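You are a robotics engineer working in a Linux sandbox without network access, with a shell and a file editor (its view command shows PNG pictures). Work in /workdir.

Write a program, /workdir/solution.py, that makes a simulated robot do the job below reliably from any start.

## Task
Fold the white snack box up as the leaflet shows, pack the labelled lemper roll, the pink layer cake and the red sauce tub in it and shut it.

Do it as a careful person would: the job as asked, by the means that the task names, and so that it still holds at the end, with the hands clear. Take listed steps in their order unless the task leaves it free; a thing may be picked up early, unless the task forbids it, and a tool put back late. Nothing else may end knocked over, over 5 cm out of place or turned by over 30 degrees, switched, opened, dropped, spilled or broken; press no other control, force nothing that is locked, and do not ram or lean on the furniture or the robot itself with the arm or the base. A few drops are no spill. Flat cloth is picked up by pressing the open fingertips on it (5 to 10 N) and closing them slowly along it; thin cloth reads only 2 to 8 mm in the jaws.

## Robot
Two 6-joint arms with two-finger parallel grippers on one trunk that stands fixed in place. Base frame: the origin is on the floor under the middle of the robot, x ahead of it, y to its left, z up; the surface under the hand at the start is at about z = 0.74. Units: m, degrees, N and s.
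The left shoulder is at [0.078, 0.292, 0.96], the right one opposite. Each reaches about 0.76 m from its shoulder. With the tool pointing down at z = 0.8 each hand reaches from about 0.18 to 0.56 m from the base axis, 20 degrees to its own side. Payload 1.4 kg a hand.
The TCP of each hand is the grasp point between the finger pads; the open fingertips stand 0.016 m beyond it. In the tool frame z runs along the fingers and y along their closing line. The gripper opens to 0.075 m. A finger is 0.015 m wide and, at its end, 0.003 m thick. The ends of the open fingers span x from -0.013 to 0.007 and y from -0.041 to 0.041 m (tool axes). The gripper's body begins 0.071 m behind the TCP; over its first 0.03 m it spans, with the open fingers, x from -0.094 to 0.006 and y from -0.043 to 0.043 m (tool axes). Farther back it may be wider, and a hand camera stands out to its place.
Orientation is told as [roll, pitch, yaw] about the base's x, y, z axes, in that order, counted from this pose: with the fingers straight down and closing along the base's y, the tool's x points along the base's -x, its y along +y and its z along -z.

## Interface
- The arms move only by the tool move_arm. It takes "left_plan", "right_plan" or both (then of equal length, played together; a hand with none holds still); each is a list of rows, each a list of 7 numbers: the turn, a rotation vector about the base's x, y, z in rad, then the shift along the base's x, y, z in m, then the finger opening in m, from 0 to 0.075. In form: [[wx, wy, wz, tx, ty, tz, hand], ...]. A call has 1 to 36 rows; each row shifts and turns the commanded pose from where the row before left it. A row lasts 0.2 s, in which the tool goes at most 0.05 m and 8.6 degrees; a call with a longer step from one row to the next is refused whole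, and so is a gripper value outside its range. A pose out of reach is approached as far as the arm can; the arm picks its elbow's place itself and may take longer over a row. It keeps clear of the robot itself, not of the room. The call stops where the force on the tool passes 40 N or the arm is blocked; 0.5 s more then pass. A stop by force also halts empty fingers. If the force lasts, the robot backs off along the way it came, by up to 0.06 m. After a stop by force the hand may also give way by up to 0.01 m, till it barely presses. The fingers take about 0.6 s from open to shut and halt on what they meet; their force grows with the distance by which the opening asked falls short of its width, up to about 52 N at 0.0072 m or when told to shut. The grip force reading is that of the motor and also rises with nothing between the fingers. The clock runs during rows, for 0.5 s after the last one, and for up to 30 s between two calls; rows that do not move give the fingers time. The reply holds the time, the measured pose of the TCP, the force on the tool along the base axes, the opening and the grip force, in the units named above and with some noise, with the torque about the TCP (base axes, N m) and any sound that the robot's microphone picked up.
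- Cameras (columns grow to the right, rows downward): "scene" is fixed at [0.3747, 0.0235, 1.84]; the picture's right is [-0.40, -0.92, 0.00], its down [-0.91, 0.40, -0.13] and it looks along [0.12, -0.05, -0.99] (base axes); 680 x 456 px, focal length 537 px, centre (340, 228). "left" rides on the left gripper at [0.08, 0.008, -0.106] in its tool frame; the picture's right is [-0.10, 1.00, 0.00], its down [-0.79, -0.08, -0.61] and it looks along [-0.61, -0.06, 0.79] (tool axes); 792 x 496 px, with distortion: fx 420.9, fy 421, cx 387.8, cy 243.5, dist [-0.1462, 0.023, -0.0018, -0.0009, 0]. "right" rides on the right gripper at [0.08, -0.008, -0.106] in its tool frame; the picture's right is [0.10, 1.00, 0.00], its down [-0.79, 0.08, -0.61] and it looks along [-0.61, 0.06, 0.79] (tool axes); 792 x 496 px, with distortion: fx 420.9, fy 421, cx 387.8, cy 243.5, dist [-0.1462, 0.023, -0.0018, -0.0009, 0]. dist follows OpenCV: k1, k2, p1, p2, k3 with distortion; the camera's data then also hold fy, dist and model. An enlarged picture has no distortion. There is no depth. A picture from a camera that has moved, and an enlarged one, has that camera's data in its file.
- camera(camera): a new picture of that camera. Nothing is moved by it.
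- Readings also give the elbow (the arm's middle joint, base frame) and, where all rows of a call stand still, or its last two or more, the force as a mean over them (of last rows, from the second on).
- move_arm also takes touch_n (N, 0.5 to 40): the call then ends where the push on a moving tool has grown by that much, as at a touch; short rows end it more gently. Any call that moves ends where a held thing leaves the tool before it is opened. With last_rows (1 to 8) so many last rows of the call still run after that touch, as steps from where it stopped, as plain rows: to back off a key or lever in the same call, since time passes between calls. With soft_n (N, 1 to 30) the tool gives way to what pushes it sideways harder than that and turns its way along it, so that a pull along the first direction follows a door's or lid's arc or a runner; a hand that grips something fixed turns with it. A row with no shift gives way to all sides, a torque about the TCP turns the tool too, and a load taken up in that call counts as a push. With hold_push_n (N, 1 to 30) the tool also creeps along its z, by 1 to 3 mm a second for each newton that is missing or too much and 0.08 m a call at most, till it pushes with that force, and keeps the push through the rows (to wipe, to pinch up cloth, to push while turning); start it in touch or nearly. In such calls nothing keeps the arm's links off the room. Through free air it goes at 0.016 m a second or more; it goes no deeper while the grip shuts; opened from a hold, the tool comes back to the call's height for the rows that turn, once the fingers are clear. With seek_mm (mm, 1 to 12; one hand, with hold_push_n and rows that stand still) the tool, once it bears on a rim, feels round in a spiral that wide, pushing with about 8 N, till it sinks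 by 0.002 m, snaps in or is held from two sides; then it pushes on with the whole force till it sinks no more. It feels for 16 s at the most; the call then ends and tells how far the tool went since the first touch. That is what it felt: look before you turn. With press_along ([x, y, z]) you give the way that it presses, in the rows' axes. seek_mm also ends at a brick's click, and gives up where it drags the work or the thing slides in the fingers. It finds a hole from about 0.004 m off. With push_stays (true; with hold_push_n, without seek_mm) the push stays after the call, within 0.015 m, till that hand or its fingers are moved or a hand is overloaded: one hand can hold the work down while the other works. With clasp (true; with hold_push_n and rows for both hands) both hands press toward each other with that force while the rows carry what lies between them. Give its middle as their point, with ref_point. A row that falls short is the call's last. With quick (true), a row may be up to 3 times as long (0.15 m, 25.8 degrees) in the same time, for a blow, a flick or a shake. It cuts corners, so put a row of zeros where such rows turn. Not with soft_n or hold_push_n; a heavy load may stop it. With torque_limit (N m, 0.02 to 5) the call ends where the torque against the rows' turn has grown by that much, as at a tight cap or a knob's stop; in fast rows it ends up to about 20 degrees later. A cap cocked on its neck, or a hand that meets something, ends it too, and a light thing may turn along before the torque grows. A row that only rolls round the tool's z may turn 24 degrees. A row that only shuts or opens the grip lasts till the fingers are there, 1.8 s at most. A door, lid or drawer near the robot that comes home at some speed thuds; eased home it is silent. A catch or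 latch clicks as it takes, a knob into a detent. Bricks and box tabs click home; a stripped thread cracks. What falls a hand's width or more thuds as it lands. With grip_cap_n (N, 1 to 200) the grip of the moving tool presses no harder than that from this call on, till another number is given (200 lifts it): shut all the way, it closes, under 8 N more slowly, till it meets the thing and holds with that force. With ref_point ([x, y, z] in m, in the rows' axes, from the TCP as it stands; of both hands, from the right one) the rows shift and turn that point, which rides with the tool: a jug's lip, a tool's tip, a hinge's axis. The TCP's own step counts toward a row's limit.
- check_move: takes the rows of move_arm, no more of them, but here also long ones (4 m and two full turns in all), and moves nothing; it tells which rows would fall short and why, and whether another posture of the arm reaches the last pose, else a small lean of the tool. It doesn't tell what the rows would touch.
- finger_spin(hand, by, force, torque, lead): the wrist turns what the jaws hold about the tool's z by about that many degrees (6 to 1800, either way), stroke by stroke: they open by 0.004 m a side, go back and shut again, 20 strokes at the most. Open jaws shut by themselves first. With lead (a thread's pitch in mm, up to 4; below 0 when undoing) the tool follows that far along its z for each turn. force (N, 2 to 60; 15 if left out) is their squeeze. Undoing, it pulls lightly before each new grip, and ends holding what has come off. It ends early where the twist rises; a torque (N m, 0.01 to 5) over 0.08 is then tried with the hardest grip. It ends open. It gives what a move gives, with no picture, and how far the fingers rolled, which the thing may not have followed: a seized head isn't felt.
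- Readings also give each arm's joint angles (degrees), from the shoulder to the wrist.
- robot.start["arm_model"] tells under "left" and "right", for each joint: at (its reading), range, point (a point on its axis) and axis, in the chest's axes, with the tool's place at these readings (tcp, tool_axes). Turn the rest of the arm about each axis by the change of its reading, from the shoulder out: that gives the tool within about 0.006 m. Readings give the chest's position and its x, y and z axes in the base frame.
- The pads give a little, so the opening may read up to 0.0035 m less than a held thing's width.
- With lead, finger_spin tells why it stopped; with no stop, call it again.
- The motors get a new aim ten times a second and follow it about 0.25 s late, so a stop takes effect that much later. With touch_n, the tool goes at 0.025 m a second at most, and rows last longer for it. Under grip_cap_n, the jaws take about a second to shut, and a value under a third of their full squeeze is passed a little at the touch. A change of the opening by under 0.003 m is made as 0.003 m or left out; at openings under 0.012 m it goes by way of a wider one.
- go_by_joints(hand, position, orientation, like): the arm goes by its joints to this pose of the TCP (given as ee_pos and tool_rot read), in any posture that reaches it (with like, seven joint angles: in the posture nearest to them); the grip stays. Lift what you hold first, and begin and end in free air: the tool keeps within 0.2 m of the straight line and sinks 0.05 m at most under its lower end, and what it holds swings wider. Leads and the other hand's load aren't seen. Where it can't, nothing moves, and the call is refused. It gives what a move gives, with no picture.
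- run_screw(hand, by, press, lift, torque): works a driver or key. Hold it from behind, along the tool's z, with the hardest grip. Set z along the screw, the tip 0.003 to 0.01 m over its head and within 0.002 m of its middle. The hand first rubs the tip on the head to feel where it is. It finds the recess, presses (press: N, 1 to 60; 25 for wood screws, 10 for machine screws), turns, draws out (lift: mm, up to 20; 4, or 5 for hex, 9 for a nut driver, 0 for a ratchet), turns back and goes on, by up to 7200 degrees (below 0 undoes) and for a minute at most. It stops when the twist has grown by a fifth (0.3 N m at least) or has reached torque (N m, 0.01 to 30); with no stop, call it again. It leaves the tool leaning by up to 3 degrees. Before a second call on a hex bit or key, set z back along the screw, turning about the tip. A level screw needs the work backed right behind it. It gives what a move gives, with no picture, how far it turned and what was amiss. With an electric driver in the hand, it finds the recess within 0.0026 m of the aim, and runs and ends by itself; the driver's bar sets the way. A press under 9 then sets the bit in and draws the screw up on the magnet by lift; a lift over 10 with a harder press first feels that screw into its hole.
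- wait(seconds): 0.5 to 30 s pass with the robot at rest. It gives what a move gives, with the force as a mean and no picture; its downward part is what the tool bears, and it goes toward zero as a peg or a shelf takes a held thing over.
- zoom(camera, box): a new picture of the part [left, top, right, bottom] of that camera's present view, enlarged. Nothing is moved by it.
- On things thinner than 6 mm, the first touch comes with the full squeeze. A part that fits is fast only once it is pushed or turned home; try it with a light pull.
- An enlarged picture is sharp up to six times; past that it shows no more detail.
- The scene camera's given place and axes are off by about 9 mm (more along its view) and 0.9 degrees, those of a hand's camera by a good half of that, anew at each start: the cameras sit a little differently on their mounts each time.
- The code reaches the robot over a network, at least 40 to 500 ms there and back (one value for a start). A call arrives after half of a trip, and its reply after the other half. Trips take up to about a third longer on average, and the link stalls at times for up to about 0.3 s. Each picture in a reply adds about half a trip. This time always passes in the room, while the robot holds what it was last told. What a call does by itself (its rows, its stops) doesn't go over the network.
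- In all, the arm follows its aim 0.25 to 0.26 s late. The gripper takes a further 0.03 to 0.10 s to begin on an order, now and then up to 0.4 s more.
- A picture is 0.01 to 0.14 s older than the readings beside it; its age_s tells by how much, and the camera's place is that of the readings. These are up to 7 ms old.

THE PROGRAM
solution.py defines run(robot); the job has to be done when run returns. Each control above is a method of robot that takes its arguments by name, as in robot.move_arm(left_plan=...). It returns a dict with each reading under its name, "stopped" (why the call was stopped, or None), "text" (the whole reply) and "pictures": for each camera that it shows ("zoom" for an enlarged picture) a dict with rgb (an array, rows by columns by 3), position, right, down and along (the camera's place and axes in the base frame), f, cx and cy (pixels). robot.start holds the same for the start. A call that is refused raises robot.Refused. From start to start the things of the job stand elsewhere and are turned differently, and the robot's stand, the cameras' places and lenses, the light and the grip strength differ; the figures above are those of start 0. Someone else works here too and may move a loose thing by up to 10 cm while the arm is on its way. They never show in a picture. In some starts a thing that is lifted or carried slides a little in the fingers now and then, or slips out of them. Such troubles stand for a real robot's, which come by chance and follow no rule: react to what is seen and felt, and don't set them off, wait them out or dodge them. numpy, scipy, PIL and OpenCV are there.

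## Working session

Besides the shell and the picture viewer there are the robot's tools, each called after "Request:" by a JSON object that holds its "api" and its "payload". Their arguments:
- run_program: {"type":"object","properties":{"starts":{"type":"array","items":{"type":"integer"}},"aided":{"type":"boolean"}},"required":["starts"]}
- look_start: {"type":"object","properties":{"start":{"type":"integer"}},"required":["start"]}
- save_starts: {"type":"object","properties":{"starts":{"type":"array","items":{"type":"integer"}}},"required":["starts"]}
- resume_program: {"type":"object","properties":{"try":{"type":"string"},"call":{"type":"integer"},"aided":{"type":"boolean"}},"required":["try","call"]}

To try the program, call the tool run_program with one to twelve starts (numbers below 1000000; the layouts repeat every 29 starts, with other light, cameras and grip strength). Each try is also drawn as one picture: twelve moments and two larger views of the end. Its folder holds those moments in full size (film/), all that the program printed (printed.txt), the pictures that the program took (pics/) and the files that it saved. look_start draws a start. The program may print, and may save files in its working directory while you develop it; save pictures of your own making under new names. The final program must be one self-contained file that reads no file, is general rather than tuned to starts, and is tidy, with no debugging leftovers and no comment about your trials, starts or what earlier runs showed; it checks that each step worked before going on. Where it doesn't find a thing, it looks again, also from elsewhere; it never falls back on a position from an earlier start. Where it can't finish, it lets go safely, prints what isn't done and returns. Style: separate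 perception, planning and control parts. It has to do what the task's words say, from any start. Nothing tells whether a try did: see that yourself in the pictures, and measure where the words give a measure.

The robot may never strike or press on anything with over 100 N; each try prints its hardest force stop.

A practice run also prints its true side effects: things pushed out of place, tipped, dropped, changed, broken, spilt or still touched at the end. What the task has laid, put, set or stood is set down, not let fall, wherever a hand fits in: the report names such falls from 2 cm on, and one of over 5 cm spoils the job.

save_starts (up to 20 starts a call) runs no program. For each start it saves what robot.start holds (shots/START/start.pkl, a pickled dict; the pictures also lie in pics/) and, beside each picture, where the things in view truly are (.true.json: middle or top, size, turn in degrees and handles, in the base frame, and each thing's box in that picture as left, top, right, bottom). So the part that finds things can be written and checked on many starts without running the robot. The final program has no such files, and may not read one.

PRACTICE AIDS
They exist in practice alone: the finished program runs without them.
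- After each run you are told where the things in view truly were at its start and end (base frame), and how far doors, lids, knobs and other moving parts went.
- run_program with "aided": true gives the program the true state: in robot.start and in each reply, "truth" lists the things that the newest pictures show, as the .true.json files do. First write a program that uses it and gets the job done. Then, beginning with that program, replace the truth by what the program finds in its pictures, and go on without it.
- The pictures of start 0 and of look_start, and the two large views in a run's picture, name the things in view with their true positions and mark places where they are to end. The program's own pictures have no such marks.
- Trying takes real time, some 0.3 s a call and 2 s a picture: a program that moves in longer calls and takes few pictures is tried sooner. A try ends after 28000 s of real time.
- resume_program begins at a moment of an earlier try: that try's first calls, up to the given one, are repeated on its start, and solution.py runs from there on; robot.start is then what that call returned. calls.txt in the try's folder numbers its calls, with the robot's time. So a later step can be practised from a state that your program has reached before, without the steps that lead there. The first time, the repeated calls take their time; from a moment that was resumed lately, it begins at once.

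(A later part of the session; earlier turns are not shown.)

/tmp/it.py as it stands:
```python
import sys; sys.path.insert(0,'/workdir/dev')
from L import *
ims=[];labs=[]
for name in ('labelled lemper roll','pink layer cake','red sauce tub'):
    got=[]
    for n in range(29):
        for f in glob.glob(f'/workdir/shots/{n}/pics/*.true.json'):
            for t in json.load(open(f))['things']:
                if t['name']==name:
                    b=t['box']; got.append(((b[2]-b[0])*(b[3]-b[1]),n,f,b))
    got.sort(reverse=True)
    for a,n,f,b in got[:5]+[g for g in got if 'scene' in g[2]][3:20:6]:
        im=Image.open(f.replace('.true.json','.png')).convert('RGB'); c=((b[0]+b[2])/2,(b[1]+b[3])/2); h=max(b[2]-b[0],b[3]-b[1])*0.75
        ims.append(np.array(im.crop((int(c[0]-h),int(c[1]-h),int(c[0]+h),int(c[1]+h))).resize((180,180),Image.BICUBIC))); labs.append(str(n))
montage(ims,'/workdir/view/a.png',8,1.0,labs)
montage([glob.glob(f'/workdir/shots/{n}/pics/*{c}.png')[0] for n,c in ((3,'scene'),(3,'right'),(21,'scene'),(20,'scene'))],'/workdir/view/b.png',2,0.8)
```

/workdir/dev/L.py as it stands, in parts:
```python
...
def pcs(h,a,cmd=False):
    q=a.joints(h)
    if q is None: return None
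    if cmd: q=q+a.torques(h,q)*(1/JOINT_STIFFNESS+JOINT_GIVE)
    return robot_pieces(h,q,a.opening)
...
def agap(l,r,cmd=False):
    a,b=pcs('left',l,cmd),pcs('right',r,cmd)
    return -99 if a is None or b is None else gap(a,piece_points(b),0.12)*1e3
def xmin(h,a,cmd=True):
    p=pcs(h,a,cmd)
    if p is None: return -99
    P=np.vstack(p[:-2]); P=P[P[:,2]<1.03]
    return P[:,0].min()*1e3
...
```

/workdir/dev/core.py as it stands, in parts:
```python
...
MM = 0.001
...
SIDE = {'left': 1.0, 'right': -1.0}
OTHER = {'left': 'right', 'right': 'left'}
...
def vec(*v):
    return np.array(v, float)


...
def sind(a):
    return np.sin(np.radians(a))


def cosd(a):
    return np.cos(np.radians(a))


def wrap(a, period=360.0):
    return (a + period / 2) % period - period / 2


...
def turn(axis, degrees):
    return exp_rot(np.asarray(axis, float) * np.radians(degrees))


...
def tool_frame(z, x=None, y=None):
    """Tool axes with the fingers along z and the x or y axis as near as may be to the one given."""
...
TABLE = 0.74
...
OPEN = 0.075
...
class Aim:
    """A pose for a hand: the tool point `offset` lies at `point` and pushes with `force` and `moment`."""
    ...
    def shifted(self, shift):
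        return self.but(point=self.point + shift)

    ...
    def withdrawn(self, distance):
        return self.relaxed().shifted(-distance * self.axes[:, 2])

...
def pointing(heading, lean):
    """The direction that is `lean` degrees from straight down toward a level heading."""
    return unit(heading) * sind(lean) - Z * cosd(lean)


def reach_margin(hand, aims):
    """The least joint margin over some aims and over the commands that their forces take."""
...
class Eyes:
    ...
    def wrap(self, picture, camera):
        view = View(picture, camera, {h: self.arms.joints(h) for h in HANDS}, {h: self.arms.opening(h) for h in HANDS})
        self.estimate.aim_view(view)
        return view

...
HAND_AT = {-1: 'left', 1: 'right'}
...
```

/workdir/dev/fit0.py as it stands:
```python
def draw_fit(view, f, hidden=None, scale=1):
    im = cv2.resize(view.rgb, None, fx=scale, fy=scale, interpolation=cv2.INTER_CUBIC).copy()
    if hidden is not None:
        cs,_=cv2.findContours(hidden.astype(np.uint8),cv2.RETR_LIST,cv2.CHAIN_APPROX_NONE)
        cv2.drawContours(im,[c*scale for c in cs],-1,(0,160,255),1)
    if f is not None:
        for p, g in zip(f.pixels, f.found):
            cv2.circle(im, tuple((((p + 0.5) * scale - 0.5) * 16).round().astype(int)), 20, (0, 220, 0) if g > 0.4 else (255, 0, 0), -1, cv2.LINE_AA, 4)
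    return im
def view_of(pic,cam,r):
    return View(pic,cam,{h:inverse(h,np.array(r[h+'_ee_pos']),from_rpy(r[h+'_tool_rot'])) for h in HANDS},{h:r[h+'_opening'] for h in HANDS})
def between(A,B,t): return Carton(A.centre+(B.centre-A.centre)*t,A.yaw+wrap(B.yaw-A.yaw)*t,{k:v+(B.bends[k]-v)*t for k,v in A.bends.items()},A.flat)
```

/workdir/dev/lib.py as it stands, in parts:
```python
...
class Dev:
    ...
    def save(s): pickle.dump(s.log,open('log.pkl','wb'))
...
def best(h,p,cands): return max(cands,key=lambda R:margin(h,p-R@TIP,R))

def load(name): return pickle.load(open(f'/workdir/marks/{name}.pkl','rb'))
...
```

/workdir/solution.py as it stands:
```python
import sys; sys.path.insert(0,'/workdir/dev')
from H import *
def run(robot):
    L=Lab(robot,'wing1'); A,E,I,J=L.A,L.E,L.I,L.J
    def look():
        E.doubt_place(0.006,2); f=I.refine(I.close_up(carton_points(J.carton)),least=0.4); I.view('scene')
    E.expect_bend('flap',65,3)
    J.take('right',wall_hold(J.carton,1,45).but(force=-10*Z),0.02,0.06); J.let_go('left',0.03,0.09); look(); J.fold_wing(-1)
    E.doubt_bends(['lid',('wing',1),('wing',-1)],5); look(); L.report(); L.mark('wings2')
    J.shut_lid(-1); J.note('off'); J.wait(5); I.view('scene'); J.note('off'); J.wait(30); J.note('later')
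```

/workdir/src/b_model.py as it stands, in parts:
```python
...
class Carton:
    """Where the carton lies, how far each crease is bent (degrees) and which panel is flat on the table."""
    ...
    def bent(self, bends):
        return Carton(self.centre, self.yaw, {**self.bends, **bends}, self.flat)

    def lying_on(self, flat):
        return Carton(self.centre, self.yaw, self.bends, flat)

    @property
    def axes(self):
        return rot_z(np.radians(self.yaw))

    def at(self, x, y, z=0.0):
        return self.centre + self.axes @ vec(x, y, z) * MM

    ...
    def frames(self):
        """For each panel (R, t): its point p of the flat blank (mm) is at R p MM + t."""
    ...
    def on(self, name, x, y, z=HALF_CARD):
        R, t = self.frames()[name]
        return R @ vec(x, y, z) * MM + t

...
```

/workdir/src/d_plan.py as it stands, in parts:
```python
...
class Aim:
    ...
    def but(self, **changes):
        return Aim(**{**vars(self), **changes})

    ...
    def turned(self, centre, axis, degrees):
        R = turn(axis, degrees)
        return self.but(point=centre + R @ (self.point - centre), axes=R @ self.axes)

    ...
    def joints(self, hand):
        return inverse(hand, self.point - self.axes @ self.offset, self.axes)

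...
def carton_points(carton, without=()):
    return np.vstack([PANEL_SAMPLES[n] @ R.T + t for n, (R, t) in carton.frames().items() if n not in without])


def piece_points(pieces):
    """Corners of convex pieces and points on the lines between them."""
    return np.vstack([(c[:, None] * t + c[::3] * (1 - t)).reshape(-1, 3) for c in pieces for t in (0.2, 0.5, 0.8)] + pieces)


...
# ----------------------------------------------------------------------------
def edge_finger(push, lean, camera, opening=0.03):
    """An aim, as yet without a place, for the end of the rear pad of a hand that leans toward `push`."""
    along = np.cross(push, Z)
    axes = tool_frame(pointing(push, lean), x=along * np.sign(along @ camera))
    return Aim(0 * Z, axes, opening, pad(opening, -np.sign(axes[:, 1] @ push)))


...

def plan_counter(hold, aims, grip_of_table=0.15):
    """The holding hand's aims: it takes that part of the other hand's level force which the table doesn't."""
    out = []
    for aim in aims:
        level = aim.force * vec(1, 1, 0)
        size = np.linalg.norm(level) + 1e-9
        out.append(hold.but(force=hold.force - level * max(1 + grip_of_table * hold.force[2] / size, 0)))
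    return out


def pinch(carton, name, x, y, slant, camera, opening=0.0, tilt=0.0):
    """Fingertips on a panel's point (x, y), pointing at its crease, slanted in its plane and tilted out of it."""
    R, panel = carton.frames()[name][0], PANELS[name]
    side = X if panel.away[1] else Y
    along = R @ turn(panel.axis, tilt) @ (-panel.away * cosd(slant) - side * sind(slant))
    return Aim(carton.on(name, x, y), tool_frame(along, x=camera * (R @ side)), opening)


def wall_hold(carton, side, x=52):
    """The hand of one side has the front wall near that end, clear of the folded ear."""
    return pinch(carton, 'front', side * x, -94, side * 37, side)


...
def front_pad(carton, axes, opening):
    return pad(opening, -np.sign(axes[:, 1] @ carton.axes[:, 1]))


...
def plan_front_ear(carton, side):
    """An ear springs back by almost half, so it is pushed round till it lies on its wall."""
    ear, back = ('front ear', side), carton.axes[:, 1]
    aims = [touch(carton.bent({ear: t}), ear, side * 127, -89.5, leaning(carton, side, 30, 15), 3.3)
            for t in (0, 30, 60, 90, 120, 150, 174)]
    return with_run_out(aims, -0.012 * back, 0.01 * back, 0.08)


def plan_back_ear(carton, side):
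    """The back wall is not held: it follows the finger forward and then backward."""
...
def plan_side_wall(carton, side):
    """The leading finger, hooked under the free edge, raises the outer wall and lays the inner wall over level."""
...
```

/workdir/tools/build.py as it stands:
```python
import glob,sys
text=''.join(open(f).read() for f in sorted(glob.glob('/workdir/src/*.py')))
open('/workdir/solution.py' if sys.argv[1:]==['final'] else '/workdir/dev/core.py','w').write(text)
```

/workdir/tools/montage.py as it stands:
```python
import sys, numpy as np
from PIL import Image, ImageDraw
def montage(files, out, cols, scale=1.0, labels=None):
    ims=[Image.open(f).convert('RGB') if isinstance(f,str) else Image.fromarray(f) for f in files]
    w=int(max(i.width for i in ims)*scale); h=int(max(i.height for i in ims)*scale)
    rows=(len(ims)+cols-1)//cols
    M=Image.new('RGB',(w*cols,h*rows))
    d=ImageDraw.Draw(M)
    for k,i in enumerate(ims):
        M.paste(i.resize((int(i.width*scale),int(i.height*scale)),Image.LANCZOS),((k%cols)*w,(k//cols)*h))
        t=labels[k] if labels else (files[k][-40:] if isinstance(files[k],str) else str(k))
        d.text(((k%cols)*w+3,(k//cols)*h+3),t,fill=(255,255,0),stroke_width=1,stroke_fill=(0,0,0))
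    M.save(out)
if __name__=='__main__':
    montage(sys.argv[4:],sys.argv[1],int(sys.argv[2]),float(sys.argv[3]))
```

View /workdir/view/a.png

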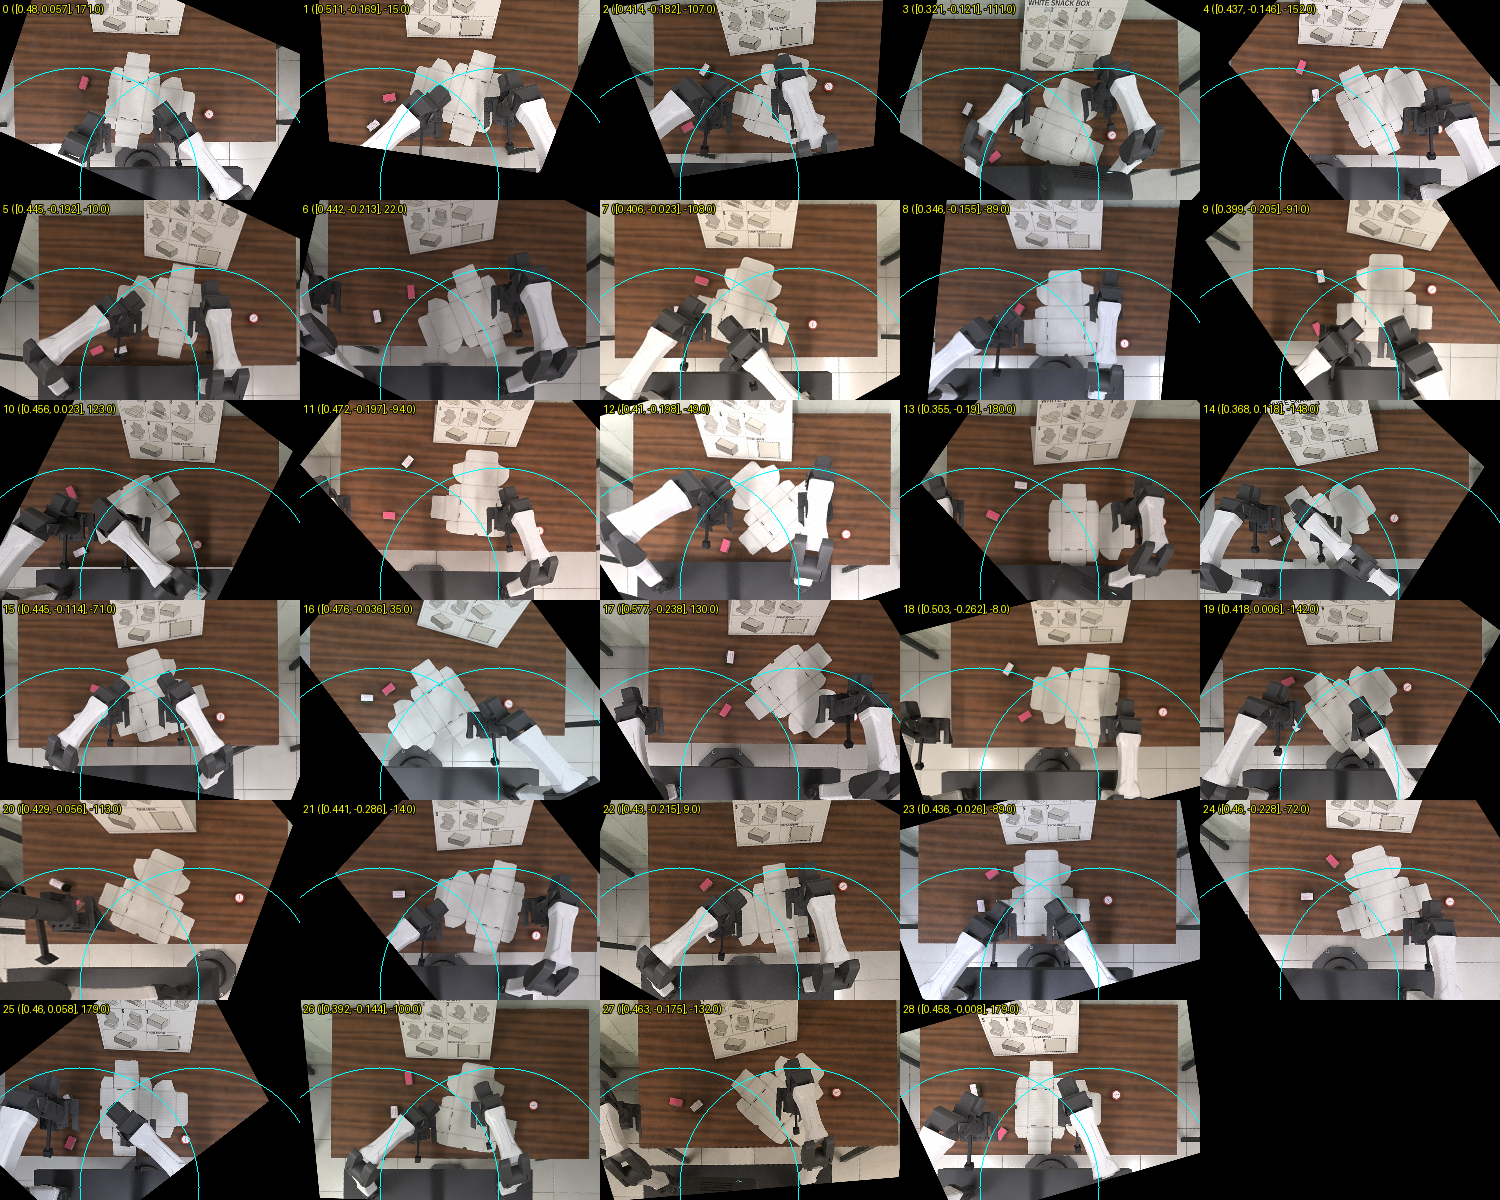

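View /workdir/view/b.png

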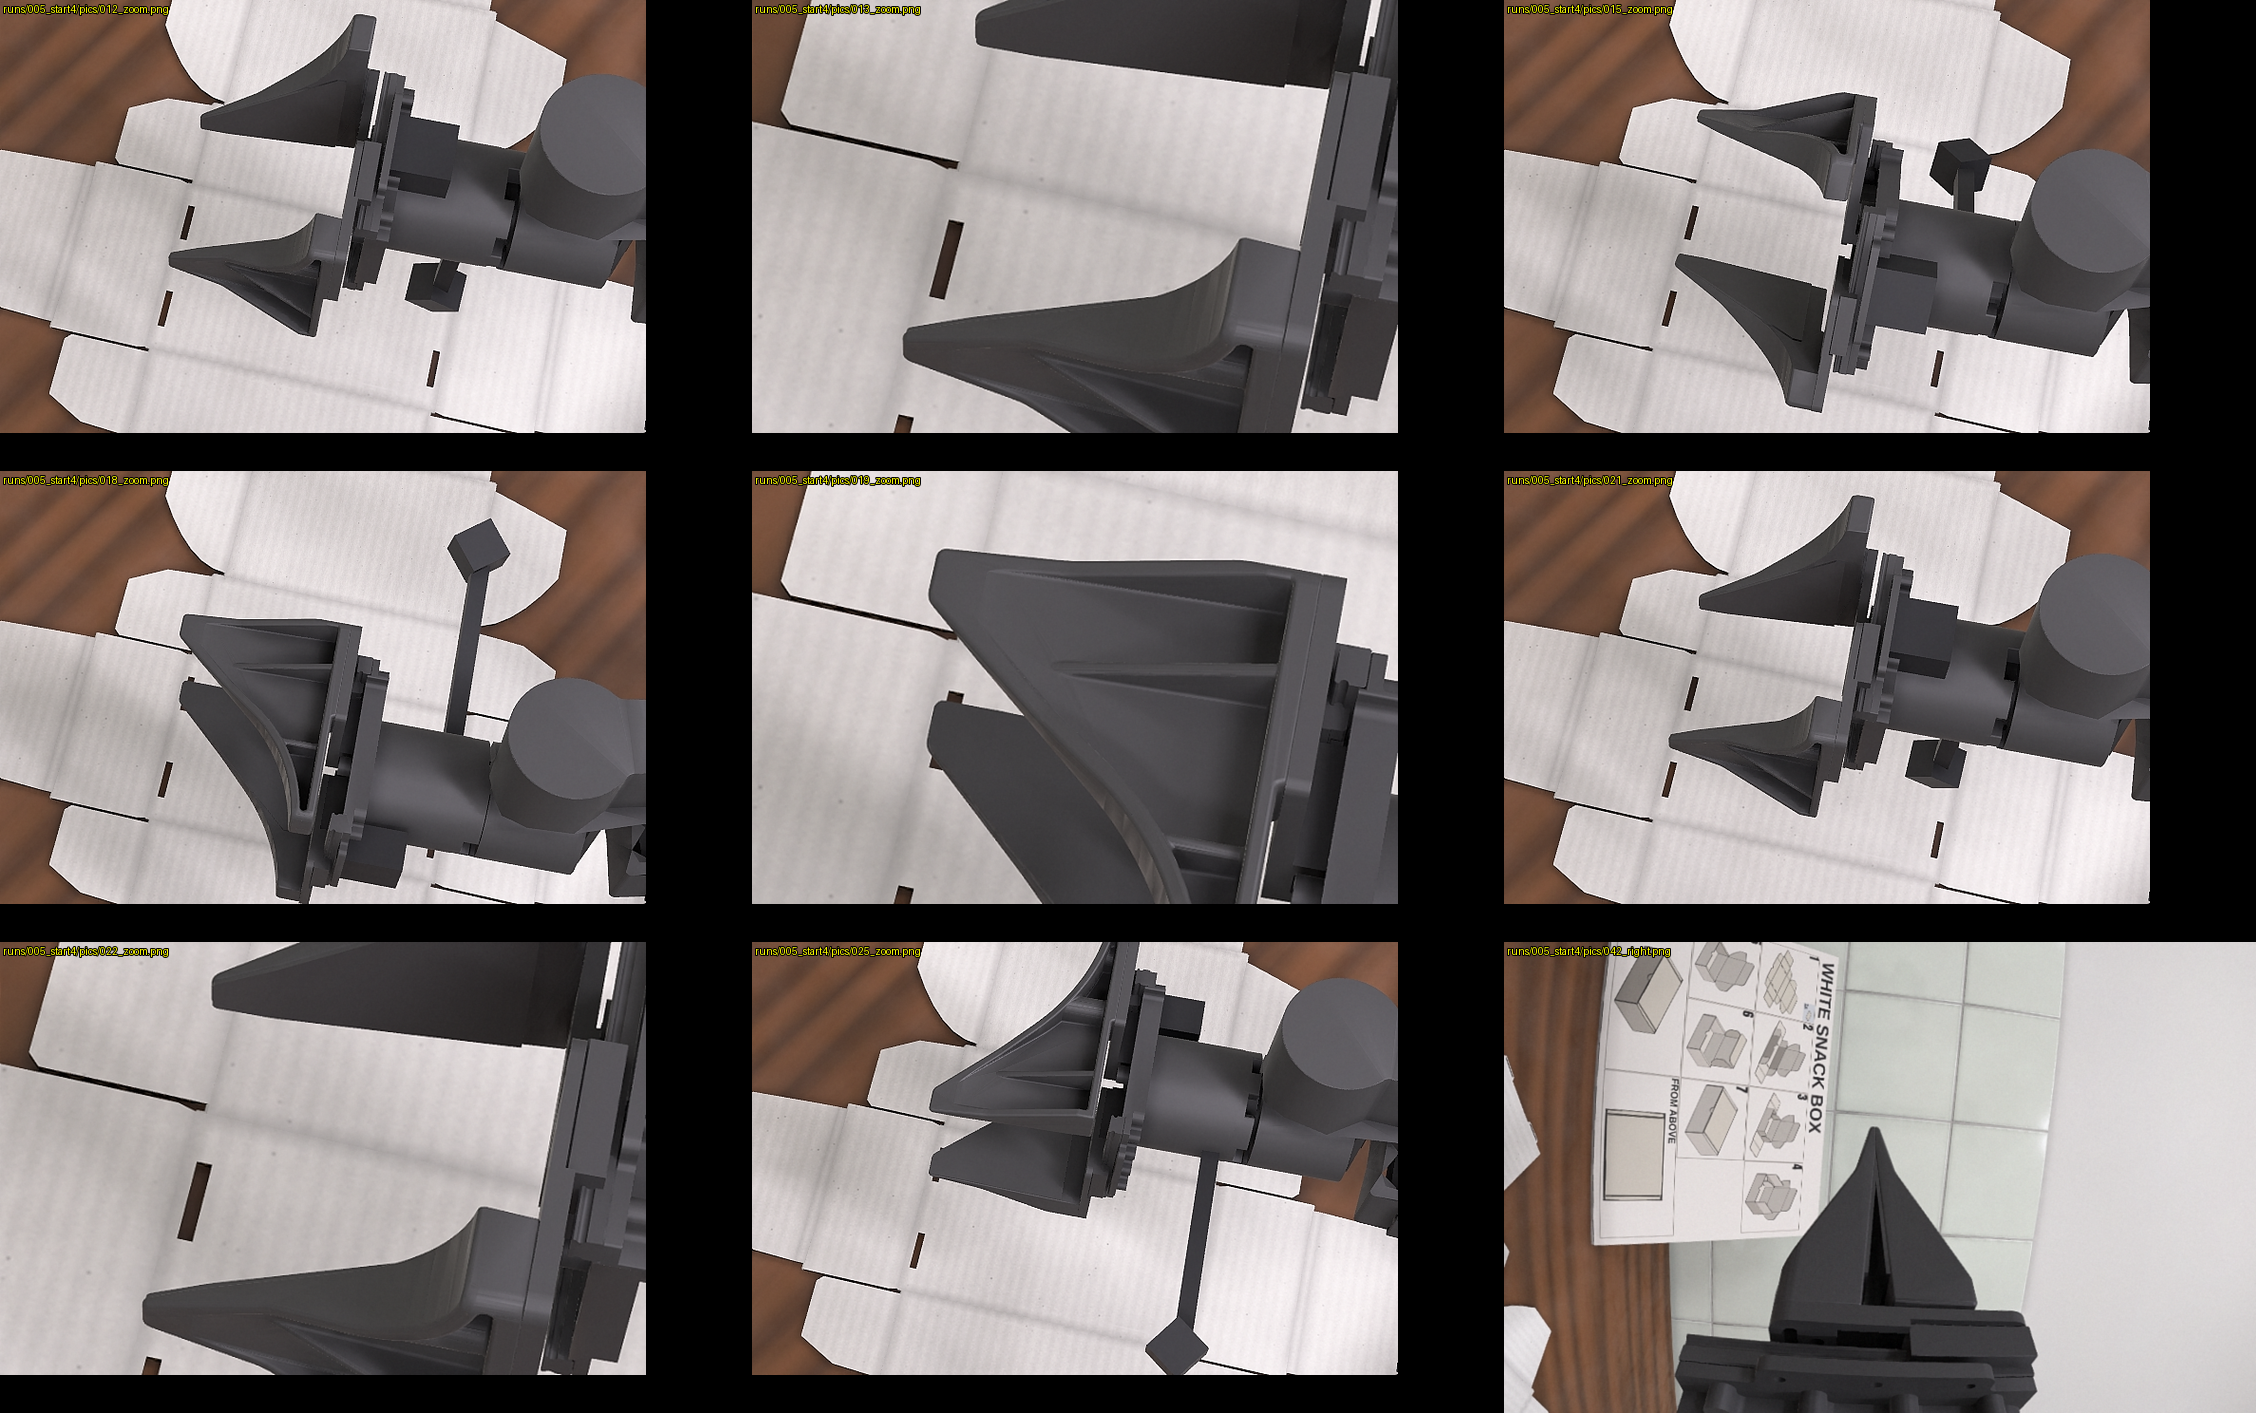

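```bash
cd /workdir; rm -f view/a.png view/b.png; sed -i "s/if t\['name'\]==name:/if t['name']==name and 'box' in t:/" /tmp/it.py; python3 /tmp/it.py
```

```text
(no output)
```

View /workdir/view/a.png

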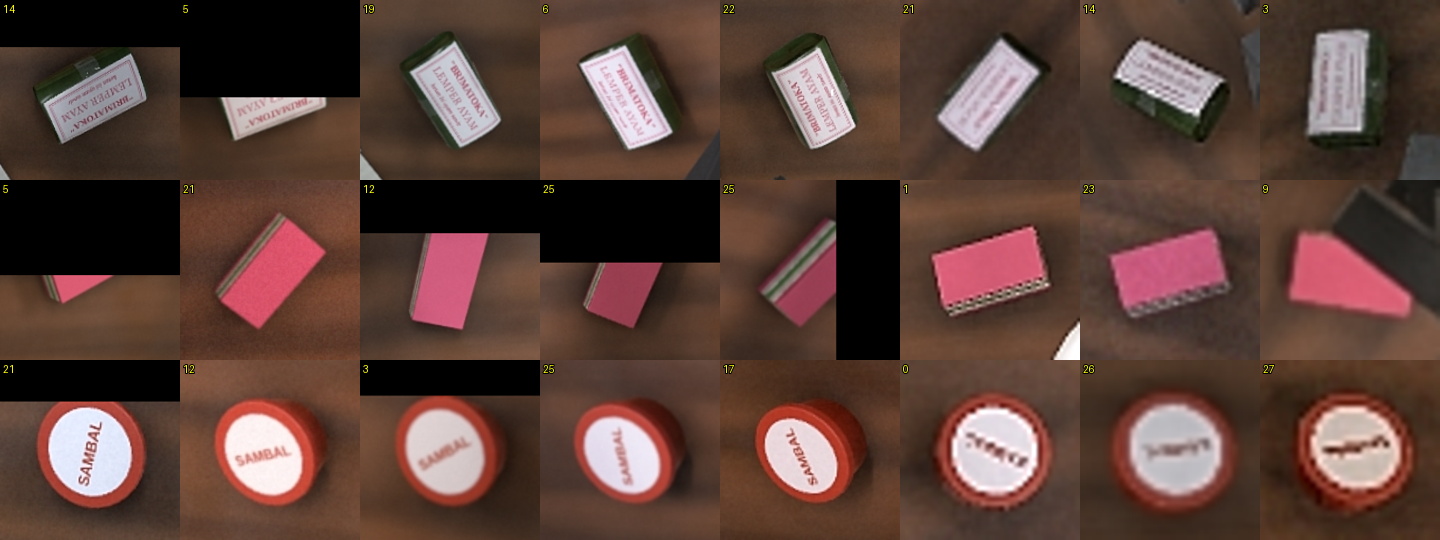

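View /workdir/view/b.png

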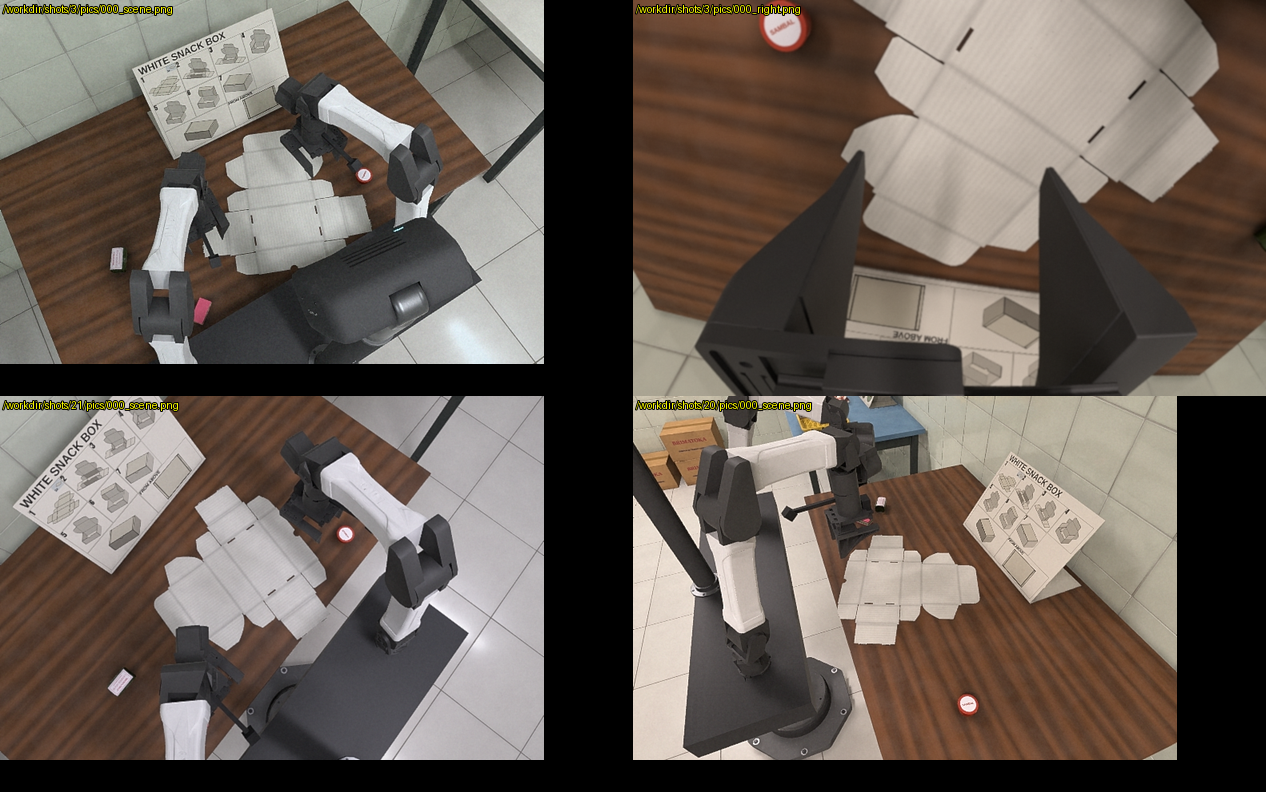

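```bash
cd /workdir; cat > dev/lay.py <<'E'
import json,glob,numpy as np
LAY={}
for n in range(29):
    T={}
    for f in glob.glob(f'/workdir/shots/{n}/pics/*.true.json'):
        for t in json.load(open(f))['things']: T[t['name']]=t
    LAY[n]={k:(np.array(T[v]['centre'][:2]),T[v]['yaw']) for k,v in dict(box='white snack box',roll='labelled lemper roll',cake='pink layer cake',tub='red sauce tub').items()}
E
cat > /tmp/g.py <<'E'
import sys; sys.path.insert(0,'/workdir/dev')
from L import *
from lay import LAY
G=vec(-2,0,8)*MM
for n in range(29):
    out=[]
    for k in ('roll','cake','tub'):
        c,yaw=LAY[n][k]; h='left' if k!='tub' else 'right'; best={}
        for a in ((90,270,0,180) if k!='tub' else range(0,360,30)):
            for dev in (0,-15,15,-30,30):
                for lean in (0,10,20,28,36,44,48):
                    d=vec(cosd(yaw+a+dev),sind(yaw+a+dev),0); aim=Aim(vec(*c,TABLE+0.017),tool_frame(pointing(d,lean),x=-d),OPEN,G)
                    m=min(reach_margin(h,[aim,aim.shifted(0.03*Z),aim.withdrawn(0.06)]),(xmin(h,aim.withdrawn(0.06))-180)/2)
                    kind=('S' if a in(90,270) or k=='tub' else 'L')+('p' if lean==28 and dev==0 else '0' if dev==0 else 'd')
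                    best[kind]=max(best.get(kind,(-99,)),(round(m),lean,dev))
        out.append('%s r%.2f '%(k,np.hypot(c[0]-0.06,abs(c[1]-0.3*SIDE[h])))+(' '.join('%s%s'%(q,v) for q,v in best.items() if v[0]>0) if max(best.get(q,(-9,))[0] for q in('Sp','S0'))<6 else 'pack' if best['Sp'][0]>=6 else 'short'))
    print(n,' | '.join(out))
E
python3 /tmp/g.py
```

```text
0 roll r0.28 pack | cake r0.51 pack | tub r0.35 pack
1 roll r0.30 pack | cake r0.44 pack | tub r0.36 pack
2 roll r0.58 pack | cake r0.29 pack | tub r0.50 pack
3 roll r0.40 pack | cake r0.20 Ld(2, 36, 30) | tub r0.29 pack
4 roll r0.48 pack | cake r0.60 pack | tub r0.34 pack
5 roll r0.29 Sd(13, 48, -30) Ld(9, 28, 30) | cake r0.21 Sd(7, 44, -30) Ld(1, 28, 30) | tub r0.44 pack
6 roll r0.35 pack | cake r0.50 pack | tub r0.52 pack
7 roll r0.38 pack | cake r0.55 Sd(43, 48, -30) L0(68, 44, 0) Lp(46, 28, 0) Ld(68, 44, 15) | tub r0.33 pack
8 roll r0.36 pack | cake r0.45 pack | tub r0.27 pack
9 roll r0.56 pack | cake r0.33 short | tub r0.49 pack
10 roll r0.19 Sd(5, 20, -30) | cake r0.48 pack | tub r0.22 pack
11 roll r0.66 short | cake r0.38 pack | tub r0.37 pack
12 roll r0.45 pack | cake r0.30 L0(20, 48, 0) Lp(12, 28, 0) Ld(19, 36, -15) | tub r0.34 pack
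13 roll r0.55 Sd(53, 44, 30) L0(67, 44, 0) Lp(44, 28, 0) Ld(68, 44, -15) | cake r0.37 pack | tub r0.47 pack
14 roll r0.25 pack | cake r0.39 pack | tub r0.36 pack
15 roll r0.36 pack | cake r0.50 pack | tub r0.36 pack
16 roll r0.43 pack | cake r0.48 pack | tub r0.42 pack
17 roll r0.67 short | cake r0.44 pack | tub r0.42 pack
18 roll r0.61 short | cake r0.43 pack | tub r0.49 pack
19 roll r0.32 pack | cake r0.53 pack | tub r0.49 pack
20 roll r0.49 pack | cake r0.40 pack | tub r0.48 pack
21 roll r0.46 pack | cake r0.30 short | tub r0.30 pack
22 roll r0.29 short | cake r0.52 pack | tub r0.53 pack
23 roll r0.40 pack | cake r0.56 pack | tub r0.43 pack
24 roll r0.47 pack | cake r0.68 Ld(16, 48, 30) | tub r0.49 pack
25 roll r0.43 pack | cake r0.23 Sd(11, 0, -30) L0(21, 0, 0) Lp(5, 28, 0) Ld(23, 10, 30) | tub r0.26 pack
26 roll r0.39 pack | cake r0.58 pack | tub r0.45 pack
27 roll r0.42 pack | cake r0.43 pack | tub r0.50 pack
28 roll r0.48 pack | cake r0.29 short | tub r0.47 pack
```

```bash
cd /workdir; cat > /tmp/g.py <<'E'
import sys; sys.path.insert(0,'/workdir/dev')
from L import *
from lay import LAY
G=vec(-2,0,8)*MM
for n,k in ((3,'cake'),(5,'roll'),(5,'cake'),(7,'cake'),(10,'roll'),(12,'cake'),(13,'roll'),(24,'cake'),(25,'cake'),(11,'roll'),(17,'roll'),(18,'roll')):
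        c,yaw=LAY[n][k]; h='left'; best={}
        for a in (90,270,0,180):
            for dev in (0,-15,15,-30,30):
                for lean in (-30,-20,-10,0,10,20,28,36,44):
                  for tilt in (0,-12,12):
                    d=vec(cosd(yaw+a+dev),sind(yaw+a+dev),0); aim=Aim(vec(*c,TABLE+0.017),turn(d,tilt)@tool_frame(pointing(d,lean),x=-d),OPEN,G)
                    m=min(reach_margin(h,[aim,aim.shifted(0.03*Z),aim.withdrawn(0.06)]),(min(xmin(h,aim.withdrawn(0.06)),xmin(h,aim))-180)/2)
                    kind=('S' if a in(90,270) else 'L')+str(abs(dev))+('t' if tilt else '')
                    best[kind]=max(best.get(kind,(-99,)),(round(m),lean))
        print(n,k,' '.join('%s%s'%(q,v) for q,v in best.items() if v[0]>2).replace(', ',','))
E
python3 /tmp/g.py; grep -l check_move runs/*/solution.py
```

```text
3 cake S0(3,-30) S0t(6,-20) S15t(9,-30) S30t(8,-30) L0t(8,-30) L15(3,-30) L15t(8,-30) L30(4,-30) L30t(6,-30)
5 roll S0(5,-30) S0t(11,-20) S15(6,-20) S15t(11,-10) S30(6,-30) S30t(12,-20) L0(10,-30) L0t(13,-30) L15(12,-30) L15t(16,-30) L30(10,-30) L30t(14,-30)
5 cake S0(11,-30) S0t(13,-10) S15(11,-30) S15t(14,-20) S30(10,-30) S30t(17,-30) L0(10,-30) L0t(17,-30) L15(12,-30) L15t(16,-30) L30(13,-30) L30t(14,-30)
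7 cake S0t(31,10) S15(13,44) S15t(41,28) S30(43,44) S30t(56,36) L0(68,44) L0t(67,44) L15(68,44) L15t(65,44) L30(65,44) L30t(68,44)
10 roll S0(11,-30) S0t(13,-10) S15(11,-30) S15t(14,-20) S30(10,-30) S30t(17,-30) L0(10,-30) L0t(17,-30) L15(12,-30) L15t(16,-30) L30(13,-30) L30t(14,-20)
12 cake S0(7,-30) S0t(12,-30) S15(13,-30) S15t(20,-30) S30(18,-30) S30t(16,-20) L0(14,-30) L0t(19,44) L15(19,-30) L15t(20,36) L30(17,-30) L30t(22,-30)
13 roll S0t(38,28) S15(39,44) S15t(53,36) S30(53,44) S30t(61,36) L0(67,44) L0t(66,44) L15(68,44) L15t(68,44) L30(67,44) L30t(66,44)
24 cake L0t(6,44) L15t(4,44)
25 cake S0(19,-20) S0t(24,-20) S15(23,-30) S15t(25,-20) S30(28,-30) S30t(28,-10) L0(29,-30) L0t(33,-10) L15(25,-20) L15t(32,-10) L30(25,-30) L30t(32,-20)
11 roll S0t(24,44) S15(17,44) S15t(26,44) S30(21,44) S30t(22,44) L15t(5,44) L30t(23,44)
17 roll S0(7,44) S0t(20,44) S15(13,44) S15t(17,44) S30(6,44) S30t(20,44)
18 roll S0(46,44) S0t(52,44) S15(49,44) S15t(50,44) S30(47,44) S30t(52,44) L15t(33,44) L30(27,44) L30t(46,44)
runs/004_start4/solution.py
runs/035_start28/solution.py
```

```bash
cd /workdir; python3 - <<'E'
import re
s=open('src/b_model.py').read()
s=s.replace('''    def lying_on(self, flat):
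        return Carton(self.centre, self.yaw, self.bends, flat)
''','''    def lying_on(self, flat):
        return Carton(self.centre, self.yaw, self.bends, flat)

    def towards(self, other, share):
        bends = {c: v + share * (other.bends[c] - v) for c, v in self.bends.items()}
        return Carton(self.centre + share * (other.centre - self.centre), self.yaw + share * wrap(other.yaw - self.yaw),
                      bends, self.flat)
''')
open('src/b_model.py','w').write(s)
s=open('src/d_plan.py').read()
a=s.index('def edge_finger('); b=s.index('def plan_counter(')
s=s[:a]+'''class Bench:
    """The places at which the box is worked on. On side 1 the flat blank has its lid to the robot's right;
    side -1 is the mirror image. `setback` brings the unfolded box nearer to the robot."""

    def __init__(self, side, setback):
        self.side, self.setback = side, setback
        self.flat = self.place(0.45, 0.0, 180)
        self.tipped = self.place(0.47, 0.15, 148).lying_on('back')
        self.level = self.place(0.44, 0.03, 160)
        self.turned = Carton((0.44, 0.05 * side), 270 - 27 * side)
        self.square = Carton((0.43, 0.0), 270)

    def place(self, x, y, yaw):
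        return Carton((x - self.setback, y * self.side), 90 + self.side * (yaw - 90))


def back_wall_hold(carton, side):
    """The open fingertips keep the back wall flat on the table."""
    axes = tool_frame(pointing(-carton.axes[:, 1], 20), y=-side * carton.axes[:, 0])
    return Aim(carton.at(30 * side, 88, 3), axes, OPEN, force=-20 * Z)


def plan_raising(carton, side, squeeze):
    """The end of one pad bears on the front wall's cut edge and raises the base by friction."""
    push, opening = carton.axes[:, 1], 0.03
    axes = tool_frame(pointing(push, 15), x=side * carton.axes[:, 0])
    aims = []
    for t in (0, 7, 14, 22, 30, 38, 46, 54, 62):
        tipped = carton.lying_on('back').bent({'back': t})
        force = vec(0, np.interp(t, (30, 60), (squeeze, squeeze - 2)), np.interp(t, (0, 14, 30, 60), (0, 2.2, 2.3, 1.9)))
        aims.append(Aim(tipped.on('front', 35 * side, -126, 0), axes, opening, front_pad(carton, axes, opening),
                        tipped.frames()['base'][0] @ force))
    return aims


def front_grip(carton, side, y=-74, opening=0.0, tilt=0.0):
    """The hand that raised the base has the front wall, beside the notch."""
    return pinch(carton, 'front', -40 * side, y, 25 * side, side, opening, tilt)


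def plan_leading(side, start, end, count, press, pivot=61.5):
    """The hand on the front wall leads the box from one state to another and presses its line y = pivot on the table."""
    aims = []
    for share in np.linspace(0, 1, count + 1)[1:]:
        carton = start.towards(end, share)
        aim = front_grip(carton, side)
        aims.append(aim.but(force=-press * Z, moment=np.cross(carton.at(0, pivot) - aim.point, -press * Z)))
    return aims


def plan_overfolding(carton, bench):
    """The base is slid aside and laid far over toward the lid, for a wall springs back by almost half."""
    start, end = bench.tipped.bent({'back': 60}), bench.tipped.bent({'back': 148})
    return plan_leading(bench.side, carton.bent({'back': 45}), start, 3, 1) + plan_leading(bench.side, start, end, 6, 5)


def plan_front_wall(bench):
    """The base comes down on the table again, and the front wall is bent past upright."""
    side, level = bench.side, bench.level.lying_on('back').bent({'back': 45})
    halfway = bench.tipped.towards(level, 0.45).bent({'back': 85})
    return (plan_leading(side, bench.tipped.bent({'back': 148}), halfway, 3, 0.5) + plan_leading(side, halfway, level, 2, 0)
            + plan_leading(side, bench.level, bench.level.bent({'front': 45}), 1, 4, 40)
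            + plan_leading(side, bench.level.bent({'front': 45}), bench.level.bent({'front': 118}), 4, 3, 40))


def plan_turning(bench):
    upright = {'front': 90}
    return (plan_leading(bench.side, bench.level.bent({'front': 118}), bench.level.bent(upright), 2, 2, 0)
            + plan_leading(bench.side, bench.level.bent(upright), bench.turned.bent(upright), 6, 0.5, -61.5))


def corner_hold(carton, side):
    """A hand has the front wall near the end whose ear is still flat."""
    return pinch(carton, 'front', side * 65, -72, side * 30, side)


def plan_squaring(carton, bench):
    end = bench.square.bent({'front': 90})
    return [corner_hold(carton.towards(end, share), bench.side).but(force=-press * Z)
            for share, press in ((0.33, 0.5), (0.66, 0.5), (1, 0.5), (1, 8))]


'''+s[b:]
open('src/d_plan.py','w').write(s)
E
cat > /tmp/y.py <<'E'
import sys; sys.path.insert(0,'/workdir/dev')
from L import *
for side in (1,-1):
  for sb in ((0,0.03,0.05,0.07) if side>0 else (0.03,)):
    B=Bench(side,sb); h=HAND_AT[-side]; o=OTHER[h]; C=B.flat; D=C.lying_on('back')
    print('side',side,'setback',sb)
    def rep(t,h,aims): print('   ',t,'reach',[round(reach_margin(h,[a])) for a in aims if reach_margin(h,[a])<15],'xmin',[round(xmin(h,a)) for a in aims if xmin(h,a)<195])
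    hold=back_wall_hold(C,side); R=plan_raising(C,side,9)
    rep('hold',o,[hold.withdrawn(0.03),hold]+plan_counter(hold,R)); print('    arms',[round(agap(*((a,b) if side>0 else (b,a)),1)) for a,b in zip(R,plan_counter(hold,R))])
    rep('raise',h,R)
    rep('around',h,[front_grip(D.bent({'back':t}),side,-92,0.05,45-t).withdrawn(w) for t in (15,25) for w in (0.06,0)]+[front_grip(D.bent({'back':45}),side)])
    rep('over',h,plan_overfolding(D,B)); rep('front',h,plan_front_wall(B)); rep('turn',h,plan_turning(B)); rep('square',o,plan_squaring(B.turned.bent({'front':68}),B))
E
python3 /tmp/y.py
```

```text
side 1 setback 0
    hold reach [12, 10, 10, 10, 10, 10, 10, 10, 10, 10, 10] xmin []
    arms [68, 75, 65, 55, 51, 49, 52, 53, 58]
    raise reach [] xmin []
    around reach [] xmin []
    over reach [] xmin []
    front reach [] xmin []
    turn reach [] xmin []
    square reach [] xmin []
side 1 setback 0.03
    hold reach [10, 9, 9, 9, 9, 9, 9, 9, 9, 9, 9] xmin []
    arms [65, 79, 69, 59, 54, 50, 51, 50, 54]
    raise reach [] xmin []
    around reach [] xmin []
    over reach [] xmin [187]
    front reach [] xmin []
    turn reach [] xmin []
    square reach [] xmin []
side 1 setback 0.05
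    hold reach [9, 7, 7, 7, 7, 7, 7, 7, 7, 7, 7] xmin []
    arms [67, 81, 72, 61, 55, 52, 49, 50, 54]
    raise reach [] xmin []
    around reach [] xmin []
    over reach [] xmin [185, 167]
    front reach [] xmin []
    turn reach [] xmin []
    square reach [] xmin []
side 1 setback 0.07
    hold reach [8, 6, 6, 6, 6, 6, 6, 6, 6, 6, 6] xmin []
    arms [66, 84, 74, 64, 55, 51, 48, 51, 52]
    raise reach [] xmin []
    around reach [] xmin []
    over reach [] xmin [189, 165, 147]
    front reach [] xmin [180]
    turn reach [] xmin []
    square reach [] xmin []
side -1 setback 0.03
    hold reach [] xmin []
    arms [63, 60, 39, 19, 18, 53, 49, 44, 38]
    raise reach [] xmin []
    around reach [] xmin []
    over reach [] xmin [187]
    front reach [] xmin []
    turn reach [] xmin []
    square reach [] xmin []
```

```bash
cd /workdir; python3 - <<'E'
s=open('src/d_plan.py').read()
s=s.replace('''    axes = tool_frame(pointing(-carton.axes[:, 1], 20), y=-side * carton.axes[:, 0])
    return Aim(carton.at(30 * side, 88, 3), axes, OPEN, force=-20 * Z)''','''    heading = turn(Z, 7 * side) @ -carton.axes[:, 1]
    return Aim(carton.at(30 * side, 88, 3), tool_frame(pointing(heading, 20), x=heading), OPEN, force=-20 * Z)''')
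s=s.replace('''        self.side, self.setback = side, setback
        self.flat = self.place(0.45, 0.0, 180)
        self.tipped = self.place(0.47, 0.15, 148).lying_on('back')
        self.level = self.place(0.44, 0.03, 160)
        self.turned = Carton((0.44, 0.05 * side), 270 - 27 * side)
        self.square = Carton((0.43, 0.0), 270)

    def place(self, x, y, yaw):
        return Carton((x - self.setback, y * self.side), 90 + self.side * (yaw - 90))
''','''        self.side = side
        self.flat = self.place(0.45 - setback, 0.0, 180)
        self.tipped = self.place(0.47 - min(setback, 0.025), 0.15, 148).lying_on('back')
        self.level = self.place(0.44 - min(setback, 0.055), 0.03, 160)
        self.turned = self.place(0.44 - min(setback, 0.02), 0.05, 243)
        self.square = self.place(0.43, 0.0, 270)

    def place(self, x, y, yaw):
        return Carton((x, y * self.side), 90 + self.side * (yaw - 90))
''')
open('src/d_plan.py','w').write(s)
E
sed -i 's/((0,0.03,0.05,0.07) if side>0 else (0.03,))/((0,0.07) if side>0 else (0.07,))/' /tmp/y.py; python3 /tmp/y.py
cat > /tmp/sw.py <<'E'
import sys; sys.path.insert(0,'/workdir/dev')
from L import *
side=1; B=Bench(side,0); h=HAND_AT[-side]; o=OTHER[h]; C=B.flat; D=C.lying_on('back')
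im=np.full((420,700,3),255,np.uint8)
def draw(P,col):
    P=P[P[:,2]<TABLE+0.045]
    for p in P: cv2.circle(im,(int(350-p[1]*700),int(560-p[0]*700)),2,col,-1)
def aims(h,A,col):
    for a in A:
        if a.joints(h) is not None: draw(piece_points(pcs(h,a)),col)
def way(a,b,n=8):
    for t in np.linspace(0,1,n): draw(carton_points(a.towards(b,t)),(220,200,120))
W={'front':90,'back':62}
way(D,D.bent({'back':60})); way(D.bent({'back':45}),B.tipped.bent({'back':60})); way(B.tipped.bent({'back':60}),B.tipped.bent({'back':138}))
way(B.tipped.bent({'back':138}),B.level.lying_on('back').bent({'back':62})); way(B.level.bent(W),B.turned.bent(W),14); way(B.turned.bent(W),B.square.bent(W))
R=plan_raising(C,side,9); aims(h,R+[R[0].shifted(-0.01*C.axes[:,1])],(0,0,255))
aims(h,plan_overfolding(D,B)+plan_front_wall(B)+plan_turning(B),(0,160,255)); aims(o,plan_squaring(B.turned.bent(W),B),(255,100,0))
S=B.square.bent(W)
for s in (1,-1):
    k=HAND_AT[s]; aims(k,plan_front_ear(S,s)+plan_back_ear(S,s)+[wall_hold(S,s)],(0,160,0)); a=plan_side_wall(S,s); aims(k,a+[a[0].shifted(0.035*s*S.axes[:,0])],(255,0,0))
for x in np.arange(0.2,0.81,0.1): cv2.line(im,(0,int(560-x*700)),(700,int(560-x*700)),(200,200,200),1); cv2.putText(im,'%.1f'%x,(2,int(558-x*700)),0,0.4,(0,0,0))
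for y in np.arange(-0.4,0.41,0.1): cv2.line(im,(int(350-y*700),0),(int(350-y*700),420),(200,200,200),1); cv2.putText(im,'%.1f'%y,(int(352-y*700),12),0,0.4,(0,0,0))
Image.fromarray(im).save('/workdir/view/a.png')
E
rm view/a.png; python3 /tmp/sw.py
```

```text
side 1 setback 0
    hold reach [] xmin []
    arms [66, 71, 61, 52, 48, 47, 53, 52, 57]
    raise reach [] xmin []
    around reach [] xmin []
    over reach [] xmin []
    front reach [] xmin []
    turn reach [] xmin []
    square reach [] xmin []
side 1 setback 0.07
    hold reach [14, 14, 14, 14, 14, 14, 14, 14, 14, 14] xmin []
    arms [63, 80, 70, 60, 51, 48, 48, 49, 50]
    raise reach [] xmin []
    around reach [] xmin []
    over reach [] xmin [192]
    front reach [] xmin []
    turn reach [] xmin []
    square reach [] xmin []
side -1 setback 0.07
    hold reach [14, 14, 14, 14, 14, 14, 14, 14, 14, 14] xmin []
    arms [64, 61, 60, 59, 55, 52, 45, 37, 51]
    raise reach [] xmin []
    around reach [] xmin []
    over reach [] xmin [192]
    front reach [] xmin []
    turn reach [] xmin []
    square reach [] xmin []
```

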